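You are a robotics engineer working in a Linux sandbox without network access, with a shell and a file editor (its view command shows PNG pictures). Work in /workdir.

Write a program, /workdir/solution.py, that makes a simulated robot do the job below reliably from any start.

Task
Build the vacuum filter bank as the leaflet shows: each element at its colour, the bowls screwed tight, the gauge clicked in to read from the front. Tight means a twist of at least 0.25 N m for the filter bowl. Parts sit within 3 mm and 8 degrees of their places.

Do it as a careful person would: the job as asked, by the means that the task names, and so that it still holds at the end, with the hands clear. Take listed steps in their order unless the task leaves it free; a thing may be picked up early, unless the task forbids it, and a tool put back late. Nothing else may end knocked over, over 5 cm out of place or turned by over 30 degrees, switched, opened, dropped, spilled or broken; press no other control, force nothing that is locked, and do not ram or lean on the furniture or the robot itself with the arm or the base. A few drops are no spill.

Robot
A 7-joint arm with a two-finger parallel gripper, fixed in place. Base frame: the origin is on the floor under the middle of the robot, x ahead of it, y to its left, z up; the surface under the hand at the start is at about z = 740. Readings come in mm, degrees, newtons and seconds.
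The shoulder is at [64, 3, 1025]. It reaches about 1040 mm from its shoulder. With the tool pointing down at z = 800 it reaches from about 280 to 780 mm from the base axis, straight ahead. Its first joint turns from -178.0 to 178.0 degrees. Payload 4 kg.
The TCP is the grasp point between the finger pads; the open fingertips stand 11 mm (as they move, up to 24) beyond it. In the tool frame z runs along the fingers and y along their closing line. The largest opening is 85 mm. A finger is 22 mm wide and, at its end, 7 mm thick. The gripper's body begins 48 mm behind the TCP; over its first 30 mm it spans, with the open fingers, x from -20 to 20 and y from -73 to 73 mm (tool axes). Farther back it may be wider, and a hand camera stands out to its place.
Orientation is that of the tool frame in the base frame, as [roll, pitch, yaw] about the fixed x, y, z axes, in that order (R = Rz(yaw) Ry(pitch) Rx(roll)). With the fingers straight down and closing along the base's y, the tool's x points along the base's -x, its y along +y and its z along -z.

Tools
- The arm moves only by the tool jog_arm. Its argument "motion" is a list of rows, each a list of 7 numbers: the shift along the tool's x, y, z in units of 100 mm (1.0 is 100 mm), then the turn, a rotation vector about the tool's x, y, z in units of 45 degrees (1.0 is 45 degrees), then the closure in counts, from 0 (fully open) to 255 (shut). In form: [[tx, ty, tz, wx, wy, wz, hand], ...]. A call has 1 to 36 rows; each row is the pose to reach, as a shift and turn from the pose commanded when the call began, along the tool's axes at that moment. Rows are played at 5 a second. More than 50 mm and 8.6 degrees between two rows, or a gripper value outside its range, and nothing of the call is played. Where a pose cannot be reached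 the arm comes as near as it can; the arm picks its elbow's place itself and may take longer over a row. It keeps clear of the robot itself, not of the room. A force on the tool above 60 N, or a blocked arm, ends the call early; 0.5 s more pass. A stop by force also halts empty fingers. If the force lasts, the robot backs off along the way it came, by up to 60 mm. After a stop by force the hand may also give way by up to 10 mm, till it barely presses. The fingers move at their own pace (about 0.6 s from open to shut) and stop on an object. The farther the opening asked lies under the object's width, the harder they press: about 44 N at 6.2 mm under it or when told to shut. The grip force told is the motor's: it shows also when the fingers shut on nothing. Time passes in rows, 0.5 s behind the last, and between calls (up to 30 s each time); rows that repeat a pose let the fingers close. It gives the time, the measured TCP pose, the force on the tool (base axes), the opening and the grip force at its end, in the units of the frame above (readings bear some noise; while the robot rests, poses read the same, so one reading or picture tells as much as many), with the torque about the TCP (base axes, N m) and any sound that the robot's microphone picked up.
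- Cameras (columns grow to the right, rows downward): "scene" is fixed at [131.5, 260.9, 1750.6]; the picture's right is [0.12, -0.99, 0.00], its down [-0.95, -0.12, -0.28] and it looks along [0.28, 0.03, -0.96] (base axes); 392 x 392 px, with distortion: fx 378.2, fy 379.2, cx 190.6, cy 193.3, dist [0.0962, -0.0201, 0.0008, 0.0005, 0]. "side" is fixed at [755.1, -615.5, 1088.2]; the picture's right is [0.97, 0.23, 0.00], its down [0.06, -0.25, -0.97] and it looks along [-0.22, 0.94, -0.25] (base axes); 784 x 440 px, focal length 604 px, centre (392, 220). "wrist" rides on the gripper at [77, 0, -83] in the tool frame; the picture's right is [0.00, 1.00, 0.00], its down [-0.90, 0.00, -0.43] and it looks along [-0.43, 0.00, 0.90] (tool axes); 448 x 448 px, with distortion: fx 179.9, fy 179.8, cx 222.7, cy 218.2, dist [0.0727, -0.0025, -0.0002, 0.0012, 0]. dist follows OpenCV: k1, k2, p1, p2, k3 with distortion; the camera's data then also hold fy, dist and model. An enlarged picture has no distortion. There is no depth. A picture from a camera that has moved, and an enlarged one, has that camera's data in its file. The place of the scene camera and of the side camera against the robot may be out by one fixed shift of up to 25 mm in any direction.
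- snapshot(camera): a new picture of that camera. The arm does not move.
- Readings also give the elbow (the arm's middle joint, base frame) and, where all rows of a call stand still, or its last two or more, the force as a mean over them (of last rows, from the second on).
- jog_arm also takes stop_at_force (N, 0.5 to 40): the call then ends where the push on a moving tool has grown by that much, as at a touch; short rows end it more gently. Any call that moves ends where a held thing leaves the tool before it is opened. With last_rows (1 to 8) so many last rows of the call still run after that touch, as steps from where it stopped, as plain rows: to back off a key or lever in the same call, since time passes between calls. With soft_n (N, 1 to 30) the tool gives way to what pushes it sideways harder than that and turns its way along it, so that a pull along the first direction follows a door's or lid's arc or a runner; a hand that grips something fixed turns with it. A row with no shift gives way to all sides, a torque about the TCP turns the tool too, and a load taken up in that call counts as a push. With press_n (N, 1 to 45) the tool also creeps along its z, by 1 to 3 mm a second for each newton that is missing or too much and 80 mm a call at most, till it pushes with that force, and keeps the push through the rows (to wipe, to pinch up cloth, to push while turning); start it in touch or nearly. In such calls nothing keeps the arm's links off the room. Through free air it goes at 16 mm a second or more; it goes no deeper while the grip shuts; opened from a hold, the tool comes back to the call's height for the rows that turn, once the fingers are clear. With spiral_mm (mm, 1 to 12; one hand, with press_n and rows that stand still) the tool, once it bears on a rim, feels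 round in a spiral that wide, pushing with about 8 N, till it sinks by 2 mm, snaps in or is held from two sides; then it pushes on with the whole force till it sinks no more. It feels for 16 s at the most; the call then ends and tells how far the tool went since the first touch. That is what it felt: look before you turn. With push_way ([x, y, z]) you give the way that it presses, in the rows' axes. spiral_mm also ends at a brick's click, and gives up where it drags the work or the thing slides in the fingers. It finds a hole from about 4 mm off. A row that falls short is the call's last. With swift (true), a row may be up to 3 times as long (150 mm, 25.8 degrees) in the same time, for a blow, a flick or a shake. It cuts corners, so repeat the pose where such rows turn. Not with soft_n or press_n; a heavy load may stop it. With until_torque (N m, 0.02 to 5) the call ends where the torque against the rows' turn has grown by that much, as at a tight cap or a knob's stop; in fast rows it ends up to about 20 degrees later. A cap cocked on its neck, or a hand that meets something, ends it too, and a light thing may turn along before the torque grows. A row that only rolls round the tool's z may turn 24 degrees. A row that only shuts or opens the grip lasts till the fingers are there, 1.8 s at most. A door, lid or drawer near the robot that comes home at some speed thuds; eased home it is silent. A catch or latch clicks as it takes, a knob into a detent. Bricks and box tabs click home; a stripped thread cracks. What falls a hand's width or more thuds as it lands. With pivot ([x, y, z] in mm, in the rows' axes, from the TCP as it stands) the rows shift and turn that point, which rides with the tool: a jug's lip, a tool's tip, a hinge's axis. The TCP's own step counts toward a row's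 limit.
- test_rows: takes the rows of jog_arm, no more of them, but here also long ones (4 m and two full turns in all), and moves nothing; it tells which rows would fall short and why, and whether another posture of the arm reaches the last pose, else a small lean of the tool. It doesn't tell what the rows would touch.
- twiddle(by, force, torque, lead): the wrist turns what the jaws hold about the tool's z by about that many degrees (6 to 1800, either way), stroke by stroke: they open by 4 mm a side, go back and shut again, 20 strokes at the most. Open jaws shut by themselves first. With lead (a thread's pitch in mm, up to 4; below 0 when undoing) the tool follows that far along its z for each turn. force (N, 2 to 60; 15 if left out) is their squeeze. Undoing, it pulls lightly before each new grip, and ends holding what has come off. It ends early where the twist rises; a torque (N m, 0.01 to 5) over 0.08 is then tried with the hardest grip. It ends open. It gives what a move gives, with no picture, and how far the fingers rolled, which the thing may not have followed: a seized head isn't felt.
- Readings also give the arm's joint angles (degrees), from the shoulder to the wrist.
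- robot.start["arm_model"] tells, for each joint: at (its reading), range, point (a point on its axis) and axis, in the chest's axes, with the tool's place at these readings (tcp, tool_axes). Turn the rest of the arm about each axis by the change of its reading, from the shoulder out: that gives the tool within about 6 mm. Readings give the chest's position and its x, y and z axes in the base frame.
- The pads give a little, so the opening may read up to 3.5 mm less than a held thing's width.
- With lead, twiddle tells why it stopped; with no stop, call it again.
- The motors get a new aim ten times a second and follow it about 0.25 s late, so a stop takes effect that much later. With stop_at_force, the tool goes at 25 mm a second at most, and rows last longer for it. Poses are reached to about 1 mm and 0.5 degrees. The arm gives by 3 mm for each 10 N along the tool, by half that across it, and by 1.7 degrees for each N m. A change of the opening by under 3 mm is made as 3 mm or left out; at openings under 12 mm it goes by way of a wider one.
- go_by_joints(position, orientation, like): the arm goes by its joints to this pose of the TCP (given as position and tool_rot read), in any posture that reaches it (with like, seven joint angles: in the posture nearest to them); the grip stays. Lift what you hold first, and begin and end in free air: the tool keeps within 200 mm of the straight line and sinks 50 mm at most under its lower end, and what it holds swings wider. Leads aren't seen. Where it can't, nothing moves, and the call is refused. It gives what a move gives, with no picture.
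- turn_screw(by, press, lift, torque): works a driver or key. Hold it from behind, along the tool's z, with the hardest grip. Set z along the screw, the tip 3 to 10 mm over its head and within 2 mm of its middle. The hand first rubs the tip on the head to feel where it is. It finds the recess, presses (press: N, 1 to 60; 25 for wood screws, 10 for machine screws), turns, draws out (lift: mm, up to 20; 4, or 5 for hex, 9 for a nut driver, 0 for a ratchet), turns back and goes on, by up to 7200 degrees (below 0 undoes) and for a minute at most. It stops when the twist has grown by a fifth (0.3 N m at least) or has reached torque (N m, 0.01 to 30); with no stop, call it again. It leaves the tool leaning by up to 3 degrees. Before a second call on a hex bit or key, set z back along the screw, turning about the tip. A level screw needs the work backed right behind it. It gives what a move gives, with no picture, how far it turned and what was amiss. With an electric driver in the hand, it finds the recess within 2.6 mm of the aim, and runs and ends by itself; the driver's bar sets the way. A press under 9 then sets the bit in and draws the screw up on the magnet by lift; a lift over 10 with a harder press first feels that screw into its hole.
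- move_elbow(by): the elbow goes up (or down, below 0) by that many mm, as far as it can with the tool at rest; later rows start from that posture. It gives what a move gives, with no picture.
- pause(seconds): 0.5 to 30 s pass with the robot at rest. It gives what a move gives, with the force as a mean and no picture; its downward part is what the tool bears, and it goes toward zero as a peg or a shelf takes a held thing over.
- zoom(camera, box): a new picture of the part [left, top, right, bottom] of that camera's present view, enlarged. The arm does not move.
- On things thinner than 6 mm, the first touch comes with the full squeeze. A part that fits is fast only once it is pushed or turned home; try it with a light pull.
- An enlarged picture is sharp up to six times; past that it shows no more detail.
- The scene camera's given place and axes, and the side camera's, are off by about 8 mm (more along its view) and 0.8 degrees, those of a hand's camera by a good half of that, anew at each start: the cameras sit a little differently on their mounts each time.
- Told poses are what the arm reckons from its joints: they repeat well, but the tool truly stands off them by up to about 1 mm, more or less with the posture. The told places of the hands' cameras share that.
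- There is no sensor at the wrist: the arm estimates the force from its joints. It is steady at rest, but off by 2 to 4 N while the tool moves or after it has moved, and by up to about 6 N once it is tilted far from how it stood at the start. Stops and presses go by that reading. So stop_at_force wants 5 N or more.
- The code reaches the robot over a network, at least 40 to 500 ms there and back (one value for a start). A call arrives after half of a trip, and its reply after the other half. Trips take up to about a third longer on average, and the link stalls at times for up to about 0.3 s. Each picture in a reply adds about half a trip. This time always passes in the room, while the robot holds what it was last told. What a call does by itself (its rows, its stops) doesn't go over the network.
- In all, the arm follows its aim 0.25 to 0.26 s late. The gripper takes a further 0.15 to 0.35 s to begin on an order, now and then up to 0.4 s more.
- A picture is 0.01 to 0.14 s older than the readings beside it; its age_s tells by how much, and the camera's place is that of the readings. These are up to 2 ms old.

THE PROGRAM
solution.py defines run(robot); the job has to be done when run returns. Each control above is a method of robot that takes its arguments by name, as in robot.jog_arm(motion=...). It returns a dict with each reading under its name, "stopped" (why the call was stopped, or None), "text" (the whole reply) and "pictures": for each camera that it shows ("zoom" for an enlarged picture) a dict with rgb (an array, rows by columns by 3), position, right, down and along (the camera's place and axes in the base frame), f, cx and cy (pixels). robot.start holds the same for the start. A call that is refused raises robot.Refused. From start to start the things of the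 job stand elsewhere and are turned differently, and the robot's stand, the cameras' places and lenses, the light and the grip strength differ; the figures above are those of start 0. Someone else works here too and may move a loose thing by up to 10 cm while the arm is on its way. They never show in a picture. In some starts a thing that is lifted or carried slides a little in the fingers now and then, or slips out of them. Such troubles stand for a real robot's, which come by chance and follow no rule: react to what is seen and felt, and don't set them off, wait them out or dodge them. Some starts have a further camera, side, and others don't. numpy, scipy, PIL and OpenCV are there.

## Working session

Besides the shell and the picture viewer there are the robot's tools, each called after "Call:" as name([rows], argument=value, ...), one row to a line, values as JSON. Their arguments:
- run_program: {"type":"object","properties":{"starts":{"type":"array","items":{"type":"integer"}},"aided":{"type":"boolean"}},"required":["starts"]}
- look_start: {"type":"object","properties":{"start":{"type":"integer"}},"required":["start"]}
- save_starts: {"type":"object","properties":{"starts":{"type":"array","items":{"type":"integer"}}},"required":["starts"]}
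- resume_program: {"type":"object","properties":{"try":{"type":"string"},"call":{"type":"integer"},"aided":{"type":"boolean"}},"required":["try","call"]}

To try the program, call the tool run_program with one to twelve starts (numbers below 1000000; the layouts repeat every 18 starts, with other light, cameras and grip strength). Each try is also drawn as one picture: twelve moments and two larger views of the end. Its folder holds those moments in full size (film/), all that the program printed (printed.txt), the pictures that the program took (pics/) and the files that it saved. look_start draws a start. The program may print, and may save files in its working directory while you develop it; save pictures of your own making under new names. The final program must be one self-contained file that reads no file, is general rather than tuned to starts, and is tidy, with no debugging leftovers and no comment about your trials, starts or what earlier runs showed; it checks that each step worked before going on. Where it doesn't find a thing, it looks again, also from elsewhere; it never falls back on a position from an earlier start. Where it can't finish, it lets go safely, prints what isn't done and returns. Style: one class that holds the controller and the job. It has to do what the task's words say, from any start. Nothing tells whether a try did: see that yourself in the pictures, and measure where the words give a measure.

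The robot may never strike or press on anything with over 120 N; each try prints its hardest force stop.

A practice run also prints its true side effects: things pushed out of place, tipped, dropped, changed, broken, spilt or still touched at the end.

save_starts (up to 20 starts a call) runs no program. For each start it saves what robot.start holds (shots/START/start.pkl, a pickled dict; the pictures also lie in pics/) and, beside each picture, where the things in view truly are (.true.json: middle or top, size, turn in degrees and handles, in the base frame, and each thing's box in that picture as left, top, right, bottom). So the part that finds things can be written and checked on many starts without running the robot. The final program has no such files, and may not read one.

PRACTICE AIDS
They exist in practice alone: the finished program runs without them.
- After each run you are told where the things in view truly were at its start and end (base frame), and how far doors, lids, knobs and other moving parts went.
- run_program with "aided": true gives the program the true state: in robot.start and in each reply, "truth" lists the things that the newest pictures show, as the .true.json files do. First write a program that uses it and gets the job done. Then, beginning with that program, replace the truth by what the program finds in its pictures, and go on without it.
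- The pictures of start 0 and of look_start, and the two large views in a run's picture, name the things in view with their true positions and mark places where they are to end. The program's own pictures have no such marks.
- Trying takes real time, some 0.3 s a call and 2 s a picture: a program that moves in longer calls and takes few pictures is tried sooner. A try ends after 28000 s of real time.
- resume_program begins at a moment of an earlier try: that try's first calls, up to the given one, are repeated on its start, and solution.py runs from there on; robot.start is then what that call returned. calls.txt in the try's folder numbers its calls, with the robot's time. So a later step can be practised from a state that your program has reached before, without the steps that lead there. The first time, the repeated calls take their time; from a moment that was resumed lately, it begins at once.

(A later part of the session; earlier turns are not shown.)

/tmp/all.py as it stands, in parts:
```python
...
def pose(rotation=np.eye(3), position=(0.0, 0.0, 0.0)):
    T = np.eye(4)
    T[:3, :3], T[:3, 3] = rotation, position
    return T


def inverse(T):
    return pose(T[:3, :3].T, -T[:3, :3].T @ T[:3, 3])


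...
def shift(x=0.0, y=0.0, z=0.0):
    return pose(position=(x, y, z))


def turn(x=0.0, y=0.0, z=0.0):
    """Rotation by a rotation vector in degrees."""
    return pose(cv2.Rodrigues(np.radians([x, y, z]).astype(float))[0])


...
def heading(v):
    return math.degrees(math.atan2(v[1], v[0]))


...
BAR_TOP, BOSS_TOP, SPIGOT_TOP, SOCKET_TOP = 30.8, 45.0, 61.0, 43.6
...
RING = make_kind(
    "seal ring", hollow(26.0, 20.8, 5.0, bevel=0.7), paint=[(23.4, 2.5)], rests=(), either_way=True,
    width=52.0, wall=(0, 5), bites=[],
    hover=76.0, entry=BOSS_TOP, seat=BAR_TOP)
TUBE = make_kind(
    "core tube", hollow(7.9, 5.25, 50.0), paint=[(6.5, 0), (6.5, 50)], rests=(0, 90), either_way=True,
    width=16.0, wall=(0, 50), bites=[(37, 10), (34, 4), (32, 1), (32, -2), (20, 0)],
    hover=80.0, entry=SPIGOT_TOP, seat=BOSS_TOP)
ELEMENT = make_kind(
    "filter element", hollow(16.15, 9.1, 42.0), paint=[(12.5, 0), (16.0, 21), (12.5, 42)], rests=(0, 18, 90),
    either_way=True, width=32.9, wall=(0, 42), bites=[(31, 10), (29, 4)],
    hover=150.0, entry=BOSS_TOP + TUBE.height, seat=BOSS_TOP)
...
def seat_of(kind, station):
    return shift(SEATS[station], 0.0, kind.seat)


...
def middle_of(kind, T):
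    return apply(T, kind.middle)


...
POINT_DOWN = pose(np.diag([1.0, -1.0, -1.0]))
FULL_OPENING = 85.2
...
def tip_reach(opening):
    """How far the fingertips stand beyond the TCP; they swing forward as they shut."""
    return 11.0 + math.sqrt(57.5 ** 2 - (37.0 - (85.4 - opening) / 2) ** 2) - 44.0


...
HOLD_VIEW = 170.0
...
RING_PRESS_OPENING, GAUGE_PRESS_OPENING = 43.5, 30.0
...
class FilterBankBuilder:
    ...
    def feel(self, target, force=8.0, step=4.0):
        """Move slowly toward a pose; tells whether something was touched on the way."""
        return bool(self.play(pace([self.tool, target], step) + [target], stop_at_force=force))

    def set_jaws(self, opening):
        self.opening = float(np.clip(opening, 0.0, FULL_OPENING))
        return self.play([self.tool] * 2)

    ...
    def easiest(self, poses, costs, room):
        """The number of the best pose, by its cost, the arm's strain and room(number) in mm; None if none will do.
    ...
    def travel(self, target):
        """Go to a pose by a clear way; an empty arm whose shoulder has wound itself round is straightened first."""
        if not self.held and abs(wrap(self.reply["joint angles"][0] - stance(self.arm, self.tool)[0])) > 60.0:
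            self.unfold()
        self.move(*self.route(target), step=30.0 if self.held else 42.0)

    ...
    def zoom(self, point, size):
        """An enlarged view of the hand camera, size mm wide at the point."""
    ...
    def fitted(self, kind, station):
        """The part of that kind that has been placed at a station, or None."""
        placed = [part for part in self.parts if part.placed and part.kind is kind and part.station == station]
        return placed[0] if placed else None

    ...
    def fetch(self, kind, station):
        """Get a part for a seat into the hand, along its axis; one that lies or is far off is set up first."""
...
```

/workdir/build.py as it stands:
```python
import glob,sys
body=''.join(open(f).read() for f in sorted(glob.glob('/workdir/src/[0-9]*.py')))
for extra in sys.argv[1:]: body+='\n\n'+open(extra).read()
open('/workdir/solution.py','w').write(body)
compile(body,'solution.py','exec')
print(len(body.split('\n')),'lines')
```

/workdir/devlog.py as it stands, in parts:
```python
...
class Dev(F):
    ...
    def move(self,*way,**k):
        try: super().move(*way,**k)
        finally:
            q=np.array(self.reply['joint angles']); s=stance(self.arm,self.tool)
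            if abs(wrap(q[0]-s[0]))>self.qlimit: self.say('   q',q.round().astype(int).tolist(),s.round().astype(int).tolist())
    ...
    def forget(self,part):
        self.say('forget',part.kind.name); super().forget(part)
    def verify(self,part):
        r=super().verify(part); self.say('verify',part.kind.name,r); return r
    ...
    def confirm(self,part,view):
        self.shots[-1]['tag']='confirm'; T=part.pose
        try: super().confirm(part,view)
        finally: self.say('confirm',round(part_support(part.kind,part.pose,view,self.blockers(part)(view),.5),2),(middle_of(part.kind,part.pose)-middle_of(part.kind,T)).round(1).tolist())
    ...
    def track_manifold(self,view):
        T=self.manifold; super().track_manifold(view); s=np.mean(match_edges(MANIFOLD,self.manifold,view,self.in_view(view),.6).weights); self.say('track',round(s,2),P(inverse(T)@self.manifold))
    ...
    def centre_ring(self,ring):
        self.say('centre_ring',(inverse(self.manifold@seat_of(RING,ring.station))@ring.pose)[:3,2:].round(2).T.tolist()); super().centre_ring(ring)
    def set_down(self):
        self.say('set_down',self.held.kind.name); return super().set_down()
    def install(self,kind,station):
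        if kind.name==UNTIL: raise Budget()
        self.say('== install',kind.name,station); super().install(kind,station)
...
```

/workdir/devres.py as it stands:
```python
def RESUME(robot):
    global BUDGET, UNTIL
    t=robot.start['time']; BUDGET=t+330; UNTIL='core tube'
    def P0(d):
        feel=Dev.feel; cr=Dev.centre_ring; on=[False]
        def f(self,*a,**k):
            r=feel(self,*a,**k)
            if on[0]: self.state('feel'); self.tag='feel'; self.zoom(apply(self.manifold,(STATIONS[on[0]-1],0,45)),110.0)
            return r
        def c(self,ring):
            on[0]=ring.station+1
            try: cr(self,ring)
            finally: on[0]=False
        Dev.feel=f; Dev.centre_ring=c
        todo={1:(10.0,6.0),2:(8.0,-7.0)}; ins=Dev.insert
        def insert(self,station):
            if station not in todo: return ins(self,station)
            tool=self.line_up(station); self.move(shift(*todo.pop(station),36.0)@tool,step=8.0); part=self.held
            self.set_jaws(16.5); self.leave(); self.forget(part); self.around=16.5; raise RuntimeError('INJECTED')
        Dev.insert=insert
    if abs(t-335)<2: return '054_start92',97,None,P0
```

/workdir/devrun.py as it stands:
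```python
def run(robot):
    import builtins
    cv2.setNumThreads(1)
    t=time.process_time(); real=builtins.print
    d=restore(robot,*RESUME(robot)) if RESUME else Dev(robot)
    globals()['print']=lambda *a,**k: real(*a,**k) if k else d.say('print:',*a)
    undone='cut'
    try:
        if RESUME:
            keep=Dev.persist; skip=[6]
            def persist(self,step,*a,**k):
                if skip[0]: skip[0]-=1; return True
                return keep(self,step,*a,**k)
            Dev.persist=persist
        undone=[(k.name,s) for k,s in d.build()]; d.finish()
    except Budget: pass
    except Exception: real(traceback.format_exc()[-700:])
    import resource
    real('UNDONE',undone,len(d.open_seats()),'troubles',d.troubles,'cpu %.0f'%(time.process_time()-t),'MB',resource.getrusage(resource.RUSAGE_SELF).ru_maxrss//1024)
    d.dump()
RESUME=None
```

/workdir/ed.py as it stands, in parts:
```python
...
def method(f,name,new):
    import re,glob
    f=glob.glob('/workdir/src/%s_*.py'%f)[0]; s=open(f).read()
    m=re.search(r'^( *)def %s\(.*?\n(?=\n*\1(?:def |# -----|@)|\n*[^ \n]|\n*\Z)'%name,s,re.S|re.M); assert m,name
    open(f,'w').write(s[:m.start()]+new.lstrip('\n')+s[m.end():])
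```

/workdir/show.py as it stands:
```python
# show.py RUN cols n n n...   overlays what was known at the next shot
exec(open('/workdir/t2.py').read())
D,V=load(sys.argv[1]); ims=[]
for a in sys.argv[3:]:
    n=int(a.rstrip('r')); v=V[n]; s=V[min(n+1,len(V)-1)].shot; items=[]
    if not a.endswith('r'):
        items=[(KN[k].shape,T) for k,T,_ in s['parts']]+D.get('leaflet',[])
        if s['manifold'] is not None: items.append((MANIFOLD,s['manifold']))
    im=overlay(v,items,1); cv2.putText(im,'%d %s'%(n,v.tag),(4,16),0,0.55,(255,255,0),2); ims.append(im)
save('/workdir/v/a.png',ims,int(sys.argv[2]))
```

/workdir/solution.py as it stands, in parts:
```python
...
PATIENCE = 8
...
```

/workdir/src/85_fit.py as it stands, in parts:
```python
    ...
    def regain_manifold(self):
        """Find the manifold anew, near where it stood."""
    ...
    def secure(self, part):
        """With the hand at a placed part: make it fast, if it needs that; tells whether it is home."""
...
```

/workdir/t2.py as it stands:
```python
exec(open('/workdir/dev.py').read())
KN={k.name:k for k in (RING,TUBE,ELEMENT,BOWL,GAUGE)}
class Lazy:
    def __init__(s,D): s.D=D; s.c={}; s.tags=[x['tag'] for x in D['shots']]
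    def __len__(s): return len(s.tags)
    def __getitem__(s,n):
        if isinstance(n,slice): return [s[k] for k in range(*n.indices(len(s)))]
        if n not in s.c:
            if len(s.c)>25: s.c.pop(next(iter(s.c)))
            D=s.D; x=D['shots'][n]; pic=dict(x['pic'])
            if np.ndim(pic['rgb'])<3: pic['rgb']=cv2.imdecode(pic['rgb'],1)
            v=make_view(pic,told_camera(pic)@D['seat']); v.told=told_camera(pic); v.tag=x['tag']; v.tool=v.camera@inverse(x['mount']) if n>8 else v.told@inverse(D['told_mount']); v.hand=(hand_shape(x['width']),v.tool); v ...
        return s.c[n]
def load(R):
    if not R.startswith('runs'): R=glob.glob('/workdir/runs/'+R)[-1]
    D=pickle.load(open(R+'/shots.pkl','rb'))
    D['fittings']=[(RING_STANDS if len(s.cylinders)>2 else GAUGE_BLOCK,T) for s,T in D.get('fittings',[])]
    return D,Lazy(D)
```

Call:
resume_program(try="054_start92", call=97)

```text
start 92: the program ran to its end; ended at 668 s after 177 calls; force stops 0; side effects: bank seal0 is still touched; picture: runs/058_start92/film.png
truly, at the start (base frame, mm): filter manifold middle [373.0, 312.0, 770.0], turned -51.0 degrees; seal ring middle [54.0, 556.0, 760.0], turned 135.0 degrees; core tube middle [37.0, 503.0, 773.0], turned 36.0 degrees; white filter element middle [257.0, 548.0, 769.0], turned 78.0 degrees; seal ring middle [115.0, 496.0, 760.0], turned 135.0 degrees; core tube middle [146.0, 561.0, 773.0], turned -121.0 degrees; yellow filter element middle [134.0, 678.0, 769.0], turned 144.0 degrees; seal ring middle [175.0, 436.0, 760.0], turned 135.0 degrees; core tube middle [248.0, 298.0, 765.0], turned 51.0 degrees; green filter element middle [218.0, 600.0, 769.0], turned 135.0 degrees; filter bowl middle [590.0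, 211.0, 782.0], turned 132.0 degrees; filter bowl middle [641.0, 140.0, 773.0], turned -85.0 degrees; filter bowl middle [703.0, 84.0, 782.0], turned 132.0 degrees; vacuum gauge middle [582.0, 103.0, 762.0], turned -4.0 degrees; leaflet middle [652.0, 525.0, 873.0], turned -60.0 degrees; parts board middle [161.0, 543.0, 750.0], turned -45.0 degrees
truly, at the end (base frame, mm): filter manifold middle [373.0, 312.0, 770.0], turned -51.0 degrees; seal ring middle [302.0, 401.0, 783.0], turned 37.0 degrees; core tube middle [37.0, 503.0, 773.0], turned 36.0 degrees; white filter element middle [257.0, 548.0, 769.0], turned 78.0 degrees; seal ring middle [357.0, 331.0, 772.0], turned -79.0 degrees; core tube middle [146.0, 561.0, 773.0], turned -121.0 degrees; yellow filter element middle [134.0, 678.0, 769.0], turned 144.0 degrees; seal ring middle [406.0, 271.0, 772.0], turned -140.0 degrees; core tube middle [248.0, 298.0, 765.0], turned 51.0 degrees; green filter element middle [218.0, 600.0, 769.0], turned 135.0 degrees; filter bowl middle [590.0, 211.0, 782.0], turned 132.0 degrees; filter bowl middle [641.0, 140.0, 773.0], turned -85.0 degrees; filter bowl middle [703.0, 84.0, 782.0], turned 132.0 degrees; vacuum gauge middle [582.0, 103.0, 762.0], turned -4.0 degrees; parts board middle [161.0, 543.0, 750.0], turned -45.0 degrees; leaflet middle [652.0, 525.0, 873.0], turned -60.0 degrees
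UNDONE cut 11 troubles 6 cpu 20 MB 133
```

```bash
cd /workdir && grep -E "centre|feel|measure.*True|TROUBLE|!|install" runs/058_start92/log.txt | cut -c1-120
```

```text
[ 335 c97 #-1] == install seal ring 0
[ 335 c97 #-1] centre_ring [[-0.43, -0.04, 0.9], [-9.14, -1.7, 11.61]]
[ 343 c100 #0] feel p [294.2, 405.9, 804.6] rot [164.2, 0.1, 46.8] F [-0.6, 0.4, 1.4] T [-0.18, -0.33, 0.14] w 50.2 0.0 
[ 347 c103 #1]    ! [296.7, 403.3, 807.0] F [1.7, -0.1, 3.0] w 42.2 stopped in row 7: TOUCH
[ 347 c103 #1] feel p [296.7, 403.3, 807.0] rot [163.9, 0.1, 47.1] F [1.7, -0.1, 3.0] T [-0.22, -0.22, -0.07] w 42.2 1.4
[ 349 c105 #2]    ! [296.9, 402.9, 807.1] F [0.4, 0.9, 4.3] w 42.2 stopped in row 5: TOUCH
[ 349 c105 #2] feel p [296.9, 402.9, 807.1] rot [163.9, 0.1, 47.1] F [0.4, 0.9, 4.3] T [-0.34, -0.27, -0.04] w 42.2 0.6 
[ 369 c115 #4]    ! [309.6, 390.7, 809.8] F [-2.4, -1.7, 4.2] w 44.1 stopped in row 10: TOUCH
[ 382 c123 #8] !! TROUBLE in install : the seal ring is not home 
[ 383 c124 #8] == install seal ring 0
[ 390 c128 #10] == install seal ring 0
[ 390 c128 #10] centre_ring [[-0.43, -0.02, 0.9], [-12.83, -0.97, 11.28]]
[ 399 c131 #11] feel p [296.3, 405.7, 805.3] rot [163.8, 0.1, 41.9] F [-0.4, 1.0, 3.8] T [-0.18, -0.16, -0.05] w 50.2 0.
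[ 403 c134 #12]    ! [297.5, 404.2, 808.0] F [0.3, -0.2, 2.0] w 39.9 stopped in row 7: TOUCH
[ 403 c134 #12] feel p [297.5, 404.2, 808.0] rot [164.4, -0.4, 42.2] F [0.3, -0.2, 2.0] T [0.05, -0.11, 0.01] w 39.9 0.5
[ 405 c136 #13]    ! [298.8, 402.7, 806.5] F [-0.1, 0.3, 0.5] w 52.1 stopped in row 6: TOUCH
[ 405 c136 #13] feel p [298.8, 402.7, 806.5] rot [164.2, -0.1, 42.3] F [-0.1, 0.3, 0.5] T [0.06, -0.12, 0.12] w 52.1 0.0
[ 425 c146 #15]    ! [310.1, 390.9, 809.8] F [-1.5, -0.9, 1.9] w 44.5 stopped in row 10: TOUCH
[ 437 c154 #19] !! TROUBLE in install : the seal ring is not home 
[ 439 c155 #19] == install seal ring 1
[ 478 c174 #26] !! TROUBLE in install : INJECTED 
[ 482 c177 #26] == install seal ring 1
[ 495 c182 #28] == install seal ring 1
[ 495 c182 #28] centre_ring [[-0.08, 0.43, 0.9], [-3.1, 10.55, 11.76]]
[ 505 c185 #29] feel p [371.4, 346.5, 802.9] rot [164.0, -0.1, -37.9] F [0.2, 0.8, 1.2] T [-0.19, -0.16, 0.18] w 49.0 0.
[ 510 c188 #30] feel p [365.3, 338.5, 804.3] rot [164.0, -0.1, -37.9] F [0.2, 1.8, 0.1] T [-0.36, -0.11, 0.02] w 42.2 0.
[ 512 c190 #31] feel p [364.6, 337.7, 803.5] rot [164.6, -0.1, -37.3] F [2.6, 4.3, -0.2] T [-0.13, -0.2, 0.06] w 42.9 1.
[ 524 c198 #33] measure seal ring 1 True 0.8 [-0.1, -0.0, 0.2] [0.0, -0.3, -0.0]
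[ 524 c198 #33] == install seal ring 2
[ 554 c211 #37] !! TROUBLE in install : INJECTED 
[ 558 c214 #37] == install seal ring 2
[ 569 c219 #39] == install seal ring 2
[ 569 c219 #39] centre_ring [[0.38, 0.18, 0.91], [5.64, 3.74, 12.25]]
[ 579 c222 #40] feel p [423.5, 262.2, 803.7] rot [-164.0, 0.1, 68.0] F [0.4, -0.4, 1.1] T [-0.09, -0.01, 0.19] w 49.0 0.
[ 583 c225 #41] feel p [414.0, 266.5, 804.0] rot [-164.0, 0.1, 68.0] F [1.8, -1.3, 0.2] T [0.12, 0.33, 0.04] w 42.2 0.1 
[ 584 c227 #42] feel p [412.5, 266.4, 802.1] rot [-164.0, 0.2, 68.0] F [0.8, -1.5, 1.3] T [0.11, 0.21, 0.0] w 42.2 0.1 q
[ 597 c235 #44] measure seal ring 2 True 0.57 [0.1, -0.0, -0.2] [1.6, 1.0, 0.0]
[ 597 c235 #44] == install seal ring 0
[ 597 c235 #44] centre_ring [[-0.44, 0.02, 0.9], [-12.56, 0.07, 10.74]]
[ 605 c238 #45] feel p [296.4, 407.2, 805.5] rot [163.9, 0.1, 37.4] F [-0.3, 0.7, 5.5] T [-0.1, -0.1, -0.01] w 49.0 0.1 
[ 608 c240 #46]    ! [299.3, 403.8, 808.6] F [-1.1, 0.0, -0.3] w 39.5 stopped in row 2: the held thing left the tool; th
[ 610 c241 #46] feel p [303.5, 397.9, 805.0] rot [164.1, 0.3, 37.6] F [-0.3, 0.9, 0.0] T [-0.27, -0.23, 0.02] w 42.6 0.0
[ 611 c243 #47] feel p [303.4, 397.7, 803.9] rot [164.5, -0.3, 37.2] F [-1.3, 0.9, 5.9] T [-0.25, 0.07, -0.05] w 42.9 0.
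[ 631 c253 #49]    ! [309.9, 390.7, 810.7] F [-0.3, -1.2, 3.7] w 42.9 stopped in row 9: TOUCH
[ 644 c261 #53] !! TROUBLE in install : the seal ring is not home 
[ 646 c262 #53] == install seal ring 0
[ 653 c266 #55] == install seal ring 0
[ 653 c266 #55] centre_ring [[-0.44, 0.03, 0.9], [-12.49, -0.12, 11.32]]
[ 662 c269 #56] feel p [296.9, 407.0, 805.3] rot [163.8, -0.3, 36.9] F [0.3, -0.3, 5.3] T [-0.13, -0.24, -0.06] w 49.8 0
[ 665 c272 #57]    ! [298.6, 405.3, 807.9] F [-0.2, 0.0, 3.0] w 39.9 stopped in row 7: TOUCH
[ 665 c272 #57] feel p [298.6, 405.3, 807.9] rot [164.1, 0.1, 37.2] F [-0.2, 0.0, 3.0] T [-0.24, -0.4, -0.06] w 39.9 0.8
[ 668 c274 #58]    ! [300.0, 404.0, 806.7] F [0.8, 1.0, 0.8] w 52.1 stopped in row 6: TOUCH
```

```bash
cd /workdir && python3 show.py 058_start92 4 0r 1r 2r 3r 11r 12r 13r 14r 29r 30r 31r 32r
```

```text
(no output)
```

View /workdir/v/a.png

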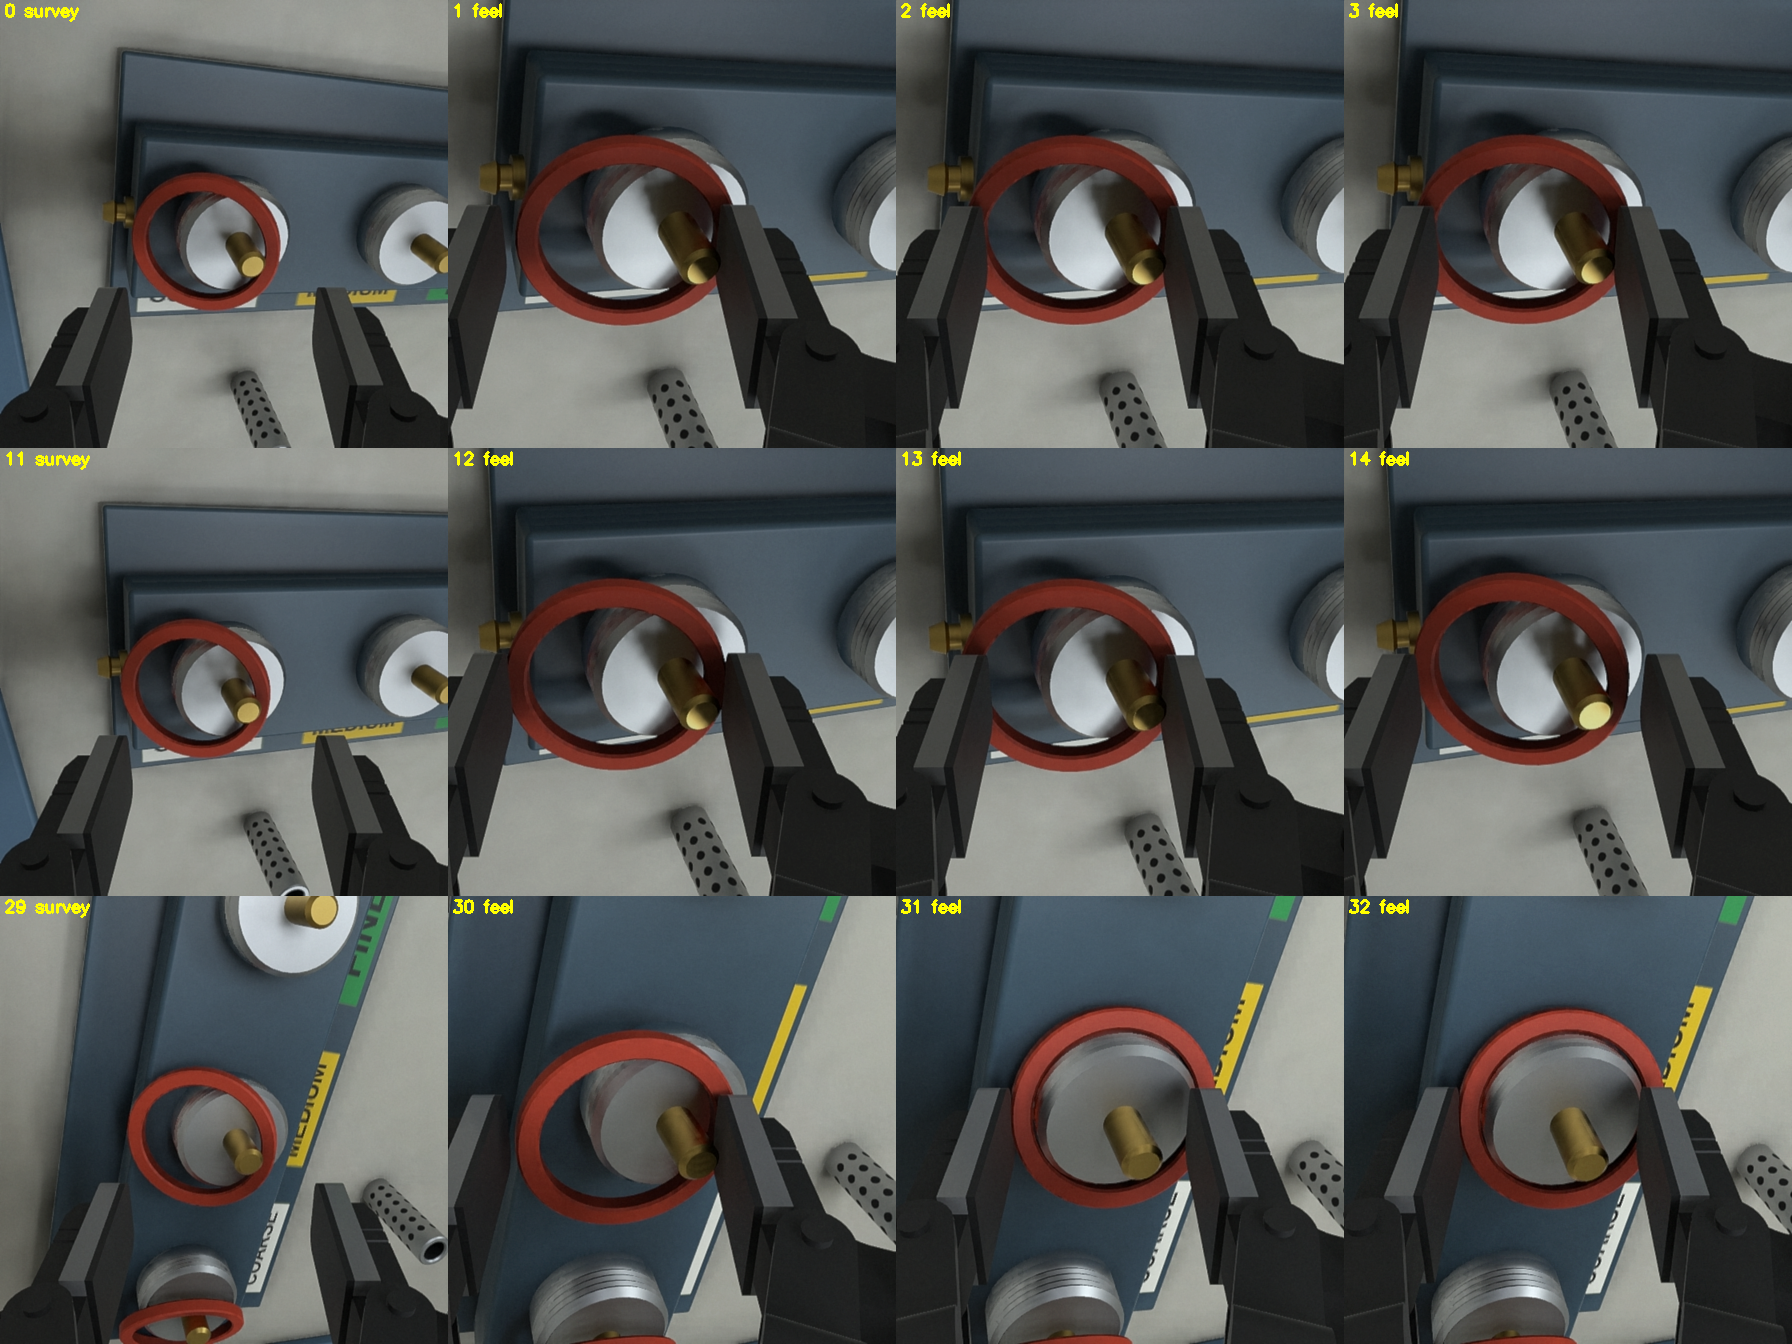

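```bash
cd /workdir && cat > /tmp/e1.py <<'EOF'
exec(open('/workdir/ed.py').read())
method('85','centre_ring','''    def centre_ring(self, ring):
        """Bring a ring that lies askew on its boss to the middle.

        If it is far off, a finger first pushes its low side toward the boss.  Then one finger levels it by bearing on
        its high side, and the other, which the hand's tilt puts lower, shoves it the rest of the way.
        """
        seat, level = seat_of(RING, ring.station), BOSS_TOP - BAR_TOP + RING.height
        T = inverse(self.manifold @ seat) @ ring.pose
        slope = seat @ turn(z=heading(middle_of(RING, T) + 20.0 * T[:3, 2]))  # x points to the ring's low side
        turns = [turn(z=spin) @ POINT_DOWN for spin in (-90, 90)]
        k = self.easiest([self.manifold @ slope @ shift(z=25.0) @ T for T in turns], [0.0, 0.0], lambda k: 10.0)
        if k is None:
            raise RuntimeError("no room over the seal ring")

        def off():
            return middle_of(RING, inverse(self.manifold @ slope) @ ring.pose)[0]

        def tip_at(x, z, side, tilt):
            fingers = turn(y=tilt) @ shift(-side * self.opening / 2, 0.0, tip_reach(self.opening)) @ turns[k]
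            return self.manifold @ slope @ shift(x, 0.0, z) @ fingers

        if off() > 6.0:
            self.opening = FULL_OPENING - 10.0
            self.travel(tip_at(off() + 30.0, level + 40.0, 1, 0.0))
            self.track_manifold(self.zoom(ring.pose[:3, 3], HOLD_VIEW))
            for x in (off() + 30.0, 27.5):
                self.feel(tip_at(x, 1.0, 1, 0.0), step=3.0)
            self.move(tip_at(31.0, level + 40.0, 1, 0.0), step=12.0)
            ring.pose = shift(*(3.5 - off()) * (self.manifold @ slope)[:3, 0]) @ ring.pose
        self.opening = RING_PRESS_OPENING + 6.0
        self.travel(tip_at(-15.0, level + 40.0, -1, 14.0))
        view = self.zoom(ring.pose[:3, 3], HOLD_VIEW)
        self.track_manifold(view)
        self.confirm(ring, view)
        for z in (level + 18.0, level):
            self.feel(tip_at(np.clip(off(), 0.0, 6.5) - 18.5, z, -1, 14.0), step=3.0)
        self.set_jaws(RING_PRESS_OPENING - 0.5)
        for x, z in ((-17.5, level), (-19.0, level - 3.5)):
            self.feel(tip_at(x, z, -1, 14.0), step=2.0)
        self.move(tip_at(-15.0, level + 40.0, -1, 14.0), step=12.0)
        ring.pose = self.manifold @ seat
''')
method('90','install','''    def install(self, kind, station):
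        """Fill a seat, or go on with the part that is on it."""
        if self.manifold_lost:
            self.regain_manifold()
        if not self.fitted(kind, station):
            self.fetch(kind, station)
        elif self.held:
            self.set_down()
        part = self.fitted(kind, station) or self.held
        if not part.placed:
            part.mishaps += 1
            self.insert(station)
            part.done = self.secure(part)
        elif kind in (TUBE, ELEMENT):
            part.done = part.done or self.verify(part)
        elif not part.done:
            (self.centre_ring if kind is RING else self.hover_over)(part)
            part.done = self.secure(part)
        if not part.done:
            self.forget(part)
            raise RuntimeError(f"the {kind.name} is not home")
''')
EOF
python3 /tmp/e1.py && grep -n "def shifted_to_fit" -A14 src/50_find.py; grep -n "def red_share" -A10 src/50_find.py; sed -i 's/todo={1:(10.0,6.0),2:(8.0,-7.0)}/todo={1:(11.0,8.0),2:(-3.0,-5.0)}/' devres.py && python3 build.py devlog.py devrun.py devres.py
```

```text
217:def shifted_to_fit(kind, T, view, blockers, offsets=((0.0, 0.0),)):
218-    """A part's pose slid over the table, from each of some offsets, to fit one view: the best support and its pose."""
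219-    spread = (2, 2, 0.02, 0.02, 0.02, 0.02 if abs(T[2, 2]) > 0.99 else 2)
220-    poses = [fit(kind.shape, shift(*offset) @ T, [view], spread, (2, 1.5, 1, 0.7, 0.6), blockers, kind.middle)
221-             for offset in offsets]
222-    return max(((part_support(kind, P, view, blockers(view)), P) for P in poses), key=lambda result: result[0])
223-
224-
225-def at_rest(kind, T):
226-    """A pose turned about the part's middle to stand upright or to lie level; None if it is far from both."""
227-    axis, middle = T[:3, 2], middle_of(kind, T)
228-    goal = UP if axis[2] > 0.7 else unit(axis * (1, 1, 0))
229-    if angle_between(axis, goal) > 15.0 or not (goal is UP or kind in (TUBE, ELEMENT)):
230-        return None
231-    return shift(*middle) @ tilting(axis, goal) @ shift(*-middle) @ T
179:def red_share(T, view, labels):
180-    """How much of the wall of a ring at T is red in a view; this holds up where it is seen edge on."""
181-    return float(sample(red_of(view, labels), project(view, apply(T, RING.paint))).mean())
182-
183-
184-def red_patches(view, labels):
185-    """The places where a wide view shows about as much red as a ring has: (support, point)."""
186-    stats = cv2.connectedComponentsWithStats(red_of(view, labels).astype(np.uint8))[2][1:]
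187-    points = on_level(view, stats[:, :2] + stats[:, 2:4] / 2, TABLE_Z + 20.0)
188-    areas = stats[:, 4] / pixels_per_mm(view, points) ** 2
189-    return [(min(area, 800.0) / 400.0, point) for area, point in zip(areas, points) if 100.0 < area < 2600.0]
2346 lines
```

Call:
resume_program(try="054_start92", call=97)

```text
start 92: the program ran to its end; ended at 537 s after 110 calls; force stops 0; side effects: none; picture: runs/059_start92/film.png
truly, at the start (base frame, mm): filter manifold middle [373.0, 312.0, 770.0], turned -51.0 degrees; seal ring middle [54.0, 556.0, 760.0], turned 135.0 degrees; core tube middle [37.0, 503.0, 773.0], turned 36.0 degrees; white filter element middle [257.0, 548.0, 769.0], turned 78.0 degrees; seal ring middle [115.0, 496.0, 760.0], turned 135.0 degrees; core tube middle [146.0, 561.0, 773.0], turned -121.0 degrees; yellow filter element middle [134.0, 678.0, 769.0], turned 144.0 degrees; seal ring middle [175.0, 436.0, 760.0], turned 135.0 degrees; core tube middle [248.0, 298.0, 765.0], turned 51.0 degrees; green filter element middle [218.0, 600.0, 769.0], turned 135.0 degrees; filter bowl middle [590.0, 211.0, 782.0], turned 132.0 degrees; filter bowl middle [641.0, 140.0, 773.0], turned -85.0 degrees; filter bowl middle [703.0, 84.0, 782.0], turned 132.0 degrees; vacuum gauge middle [582.0, 103.0, 762.0], turned -4.0 degrees; leaflet middle [652.0, 525.0, 873.0], turned -60.0 degrees; parts board middle [161.0, 543.0, 750.0], turned -45.0 degrees
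truly, at the end (base frame, mm): filter manifold middle [373.0, 312.0, 770.0], turned -51.0 degrees; seal ring middle [309.0, 390.0, 772.0], turned 34.0 degrees; core tube middle [37.0, 503.0, 773.0], turned 36.0 degrees; white filter element middle [257.0, 548.0, 769.0], turned 78.0 degrees; seal ring middle [358.0, 330.0, 772.0], turned -75.0 degrees; core tube middle [146.0, 561.0, 773.0], turned -121.0 degrees; yellow filter element middle [134.0, 678.0, 769.0], turned 144.0 degrees; seal ring middle [407.0, 270.0, 772.0], turned -152.0 degrees; core tube middle [248.0, 298.0, 765.0], turned 51.0 degrees; green filter element middle [218.0, 600.0, 769.0], turned 135.0 degrees; filter bowl middle [590.0, 211.0, 782.0], turned 132.0 degrees; filter bowl middle [641.0, 140.0, 773.0], turned -85.0 degrees; filter bowl middle [703.0, 84.0, 782.0], turned 132.0 degrees; vacuum gauge middle [582.0, 103.0, 762.0], turned -4.0 degrees; parts board middle [605.0, 111.0, 751.0], turned -48.0 degrees; leaflet middle [652.0, 525.0, 873.0], turned -60.0 degrees
UNDONE cut 10 troubles 3 cpu 11 MB 130
```

```bash
cd /workdir && grep -E "centre|feel|confirm|measure.*True|TROUBLE|!|install" runs/059_start92/log.txt | cut -c1-120
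```

```text
[ 335 c97 #-1] == install seal ring 0
[ 335 c97 #-1] centre_ring [[-0.43, -0.04, 0.9], [-9.14, -1.7, 11.61]]
[ 344 c100 #0] feel p [307.9, 392.9, 786.3] rot [-179.8, 0.0, 46.7] F [0.0, -0.3, 1.5] T [-0.05, -0.16, 0.1] w 74.9 0.1 
[ 346 c102 #1] feel p [316.2, 385.3, 787.8] rot [-179.9, 0.2, 46.9] F [-3.4, 2.9, 2.3] T [-0.07, -0.23, 0.1] w 75.2 0.4 
[ 352 c106 #3] confirm 0.69 [-1.9, 3.0, -0.0]
[ 355 c107 #3] feel p [297.9, 402.3, 822.6] rot [166.2, 0.2, 46.7] F [0.1, 1.1, 1.0] T [-0.13, -0.16, 0.06] w 48.6 0.0 q
[ 358 c109 #4] feel p [297.0, 402.3, 804.2] rot [166.2, 0.2, 46.7] F [-0.4, 0.0, 0.8] T [-0.05, -0.16, 0.19] w 48.6 0.1 
[ 362 c112 #5] feel p [303.5, 396.8, 806.4] rot [166.2, -0.3, 46.7] F [-0.5, 2.0, -0.7] T [-0.21, -0.29, 0.04] w 43.3 0.
[ 364 c114 #6] feel p [305.0, 395.9, 803.0] rot [165.7, 0.2, 46.7] F [-1.5, 2.7, 1.7] T [-0.15, -0.08, -0.01] w 43.3 0.4
[ 375 c122 #8] measure seal ring 0 True 0.71 [0.0, -0.2, 0.5] [0.4, -0.2, 0.0]
[ 375 c122 #8] == install seal ring 1
[ 380 c124 #9] confirm 0.9 [-0.0, 0.1, 0.0]
[ 406 c135 #12] !! TROUBLE in install : INJECTED 
[ 410 c138 #12] == install seal ring 1
[ 422 c143 #14] centre_ring [[-0.17, 0.4, 0.9], [-4.83, 7.63, 12.1]]
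[ 433 c146 #15] feel p [358.0, 332.2, 786.5] rot [179.8, 0.0, -23.3] F [-1.2, 0.2, 1.5] T [0.05, -0.4, 0.17] w 75.2 0.1 
[ 436 c148 #16] feel p [354.6, 321.8, 787.5] rot [-179.7, 0.5, -23.3] F [2.3, 1.1, 3.1] T [0.0, -0.02, 0.11] w 75.6 1.5 
[ 441 c152 #18] confirm 0.61 [1.7, 1.6, -0.0]
[ 444 c153 #18] feel p [364.4, 345.6, 822.1] rot [166.1, 0.0, -23.4] F [0.0, -0.5, 1.2] T [0.0, -0.21, 0.34] w 49.0 0.1 
[ 447 c155 #19] feel p [364.6, 344.6, 804.8] rot [166.1, 0.0, -23.4] F [-0.8, 0.8, 1.3] T [-0.19, -0.38, 0.27] w 49.0 0.
[ 451 c158 #20] feel p [360.8, 339.1, 805.9] rot [166.1, 0.0, -23.3] F [-0.2, 0.5, 0.1] T [-0.08, -0.16, 0.14] w 43.3 0.
[ 452 c160 #21] feel p [361.5, 337.1, 803.9] rot [166.0, 0.0, -23.4] F [-0.8, 2.5, 2.9] T [-0.27, -0.08, 0.12] w 43.3 0.
[ 464 c168 #23] measure seal ring 1 True 0.54 [0.2, -0.1, -1.4] [-1.0, 1.1, 0.0]
[ 464 c168 #23] == install seal ring 2
[ 471 c170 #24] confirm 0.91 [-0.6, -0.0, 0.0]
[ 493 c181 #27] !! TROUBLE in install : INJECTED 
[ 498 c184 #27] == install seal ring 2
[ 508 c189 #29] centre_ring [[0.14, -0.39, 0.91], [0.67, -1.77, 11.77]]
[ 513 c191 #30] confirm 0.74 [0.4, -1.8, -0.0]
[ 517 c192 #30] feel p [397.7, 258.3, 823.2] rot [-166.1, 0.5, -31.6] F [-0.5, 0.3, 0.4] T [-0.09, -0.22, -0.11] w 49.8 
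[ 520 c194 #31] feel p [397.7, 257.1, 804.1] rot [-166.2, 0.0, -31.7] F [-0.5, -0.2, 1.0] T [0.05, -0.12, -0.15] w 49.8 
[ 524 c197 #32] feel p [401.4, 263.6, 806.6] rot [-166.2, 0.0, -31.6] F [-0.1, -1.2, 0.1] T [0.2, -0.28, -0.06] w 42.9 0
[ 525 c199 #33] feel p [402.5, 265.1, 803.1] rot [-166.2, 0.0, -31.6] F [-0.7, -1.7, 1.2] T [0.12, -0.17, 0.02] w 42.9 0
[ 536 c207 #35] measure seal ring 2 True 0.51 [-0.0, 0.0, -0.5] [0.6, -1.8, -0.0]
```

```bash
cd /workdir
python3 build.py && python3 lint.py | tail -5; awk 'length>120' solution.py | wc -l; python3 build.py devlog.py devrun.py && cp solution.py /tmp/sol_060.py
```

```text
2181 lines
unused def run
unused def __init__
unused name run
unknown attrs []
classes ['FilterBankBuilder']
0
2323 lines
```

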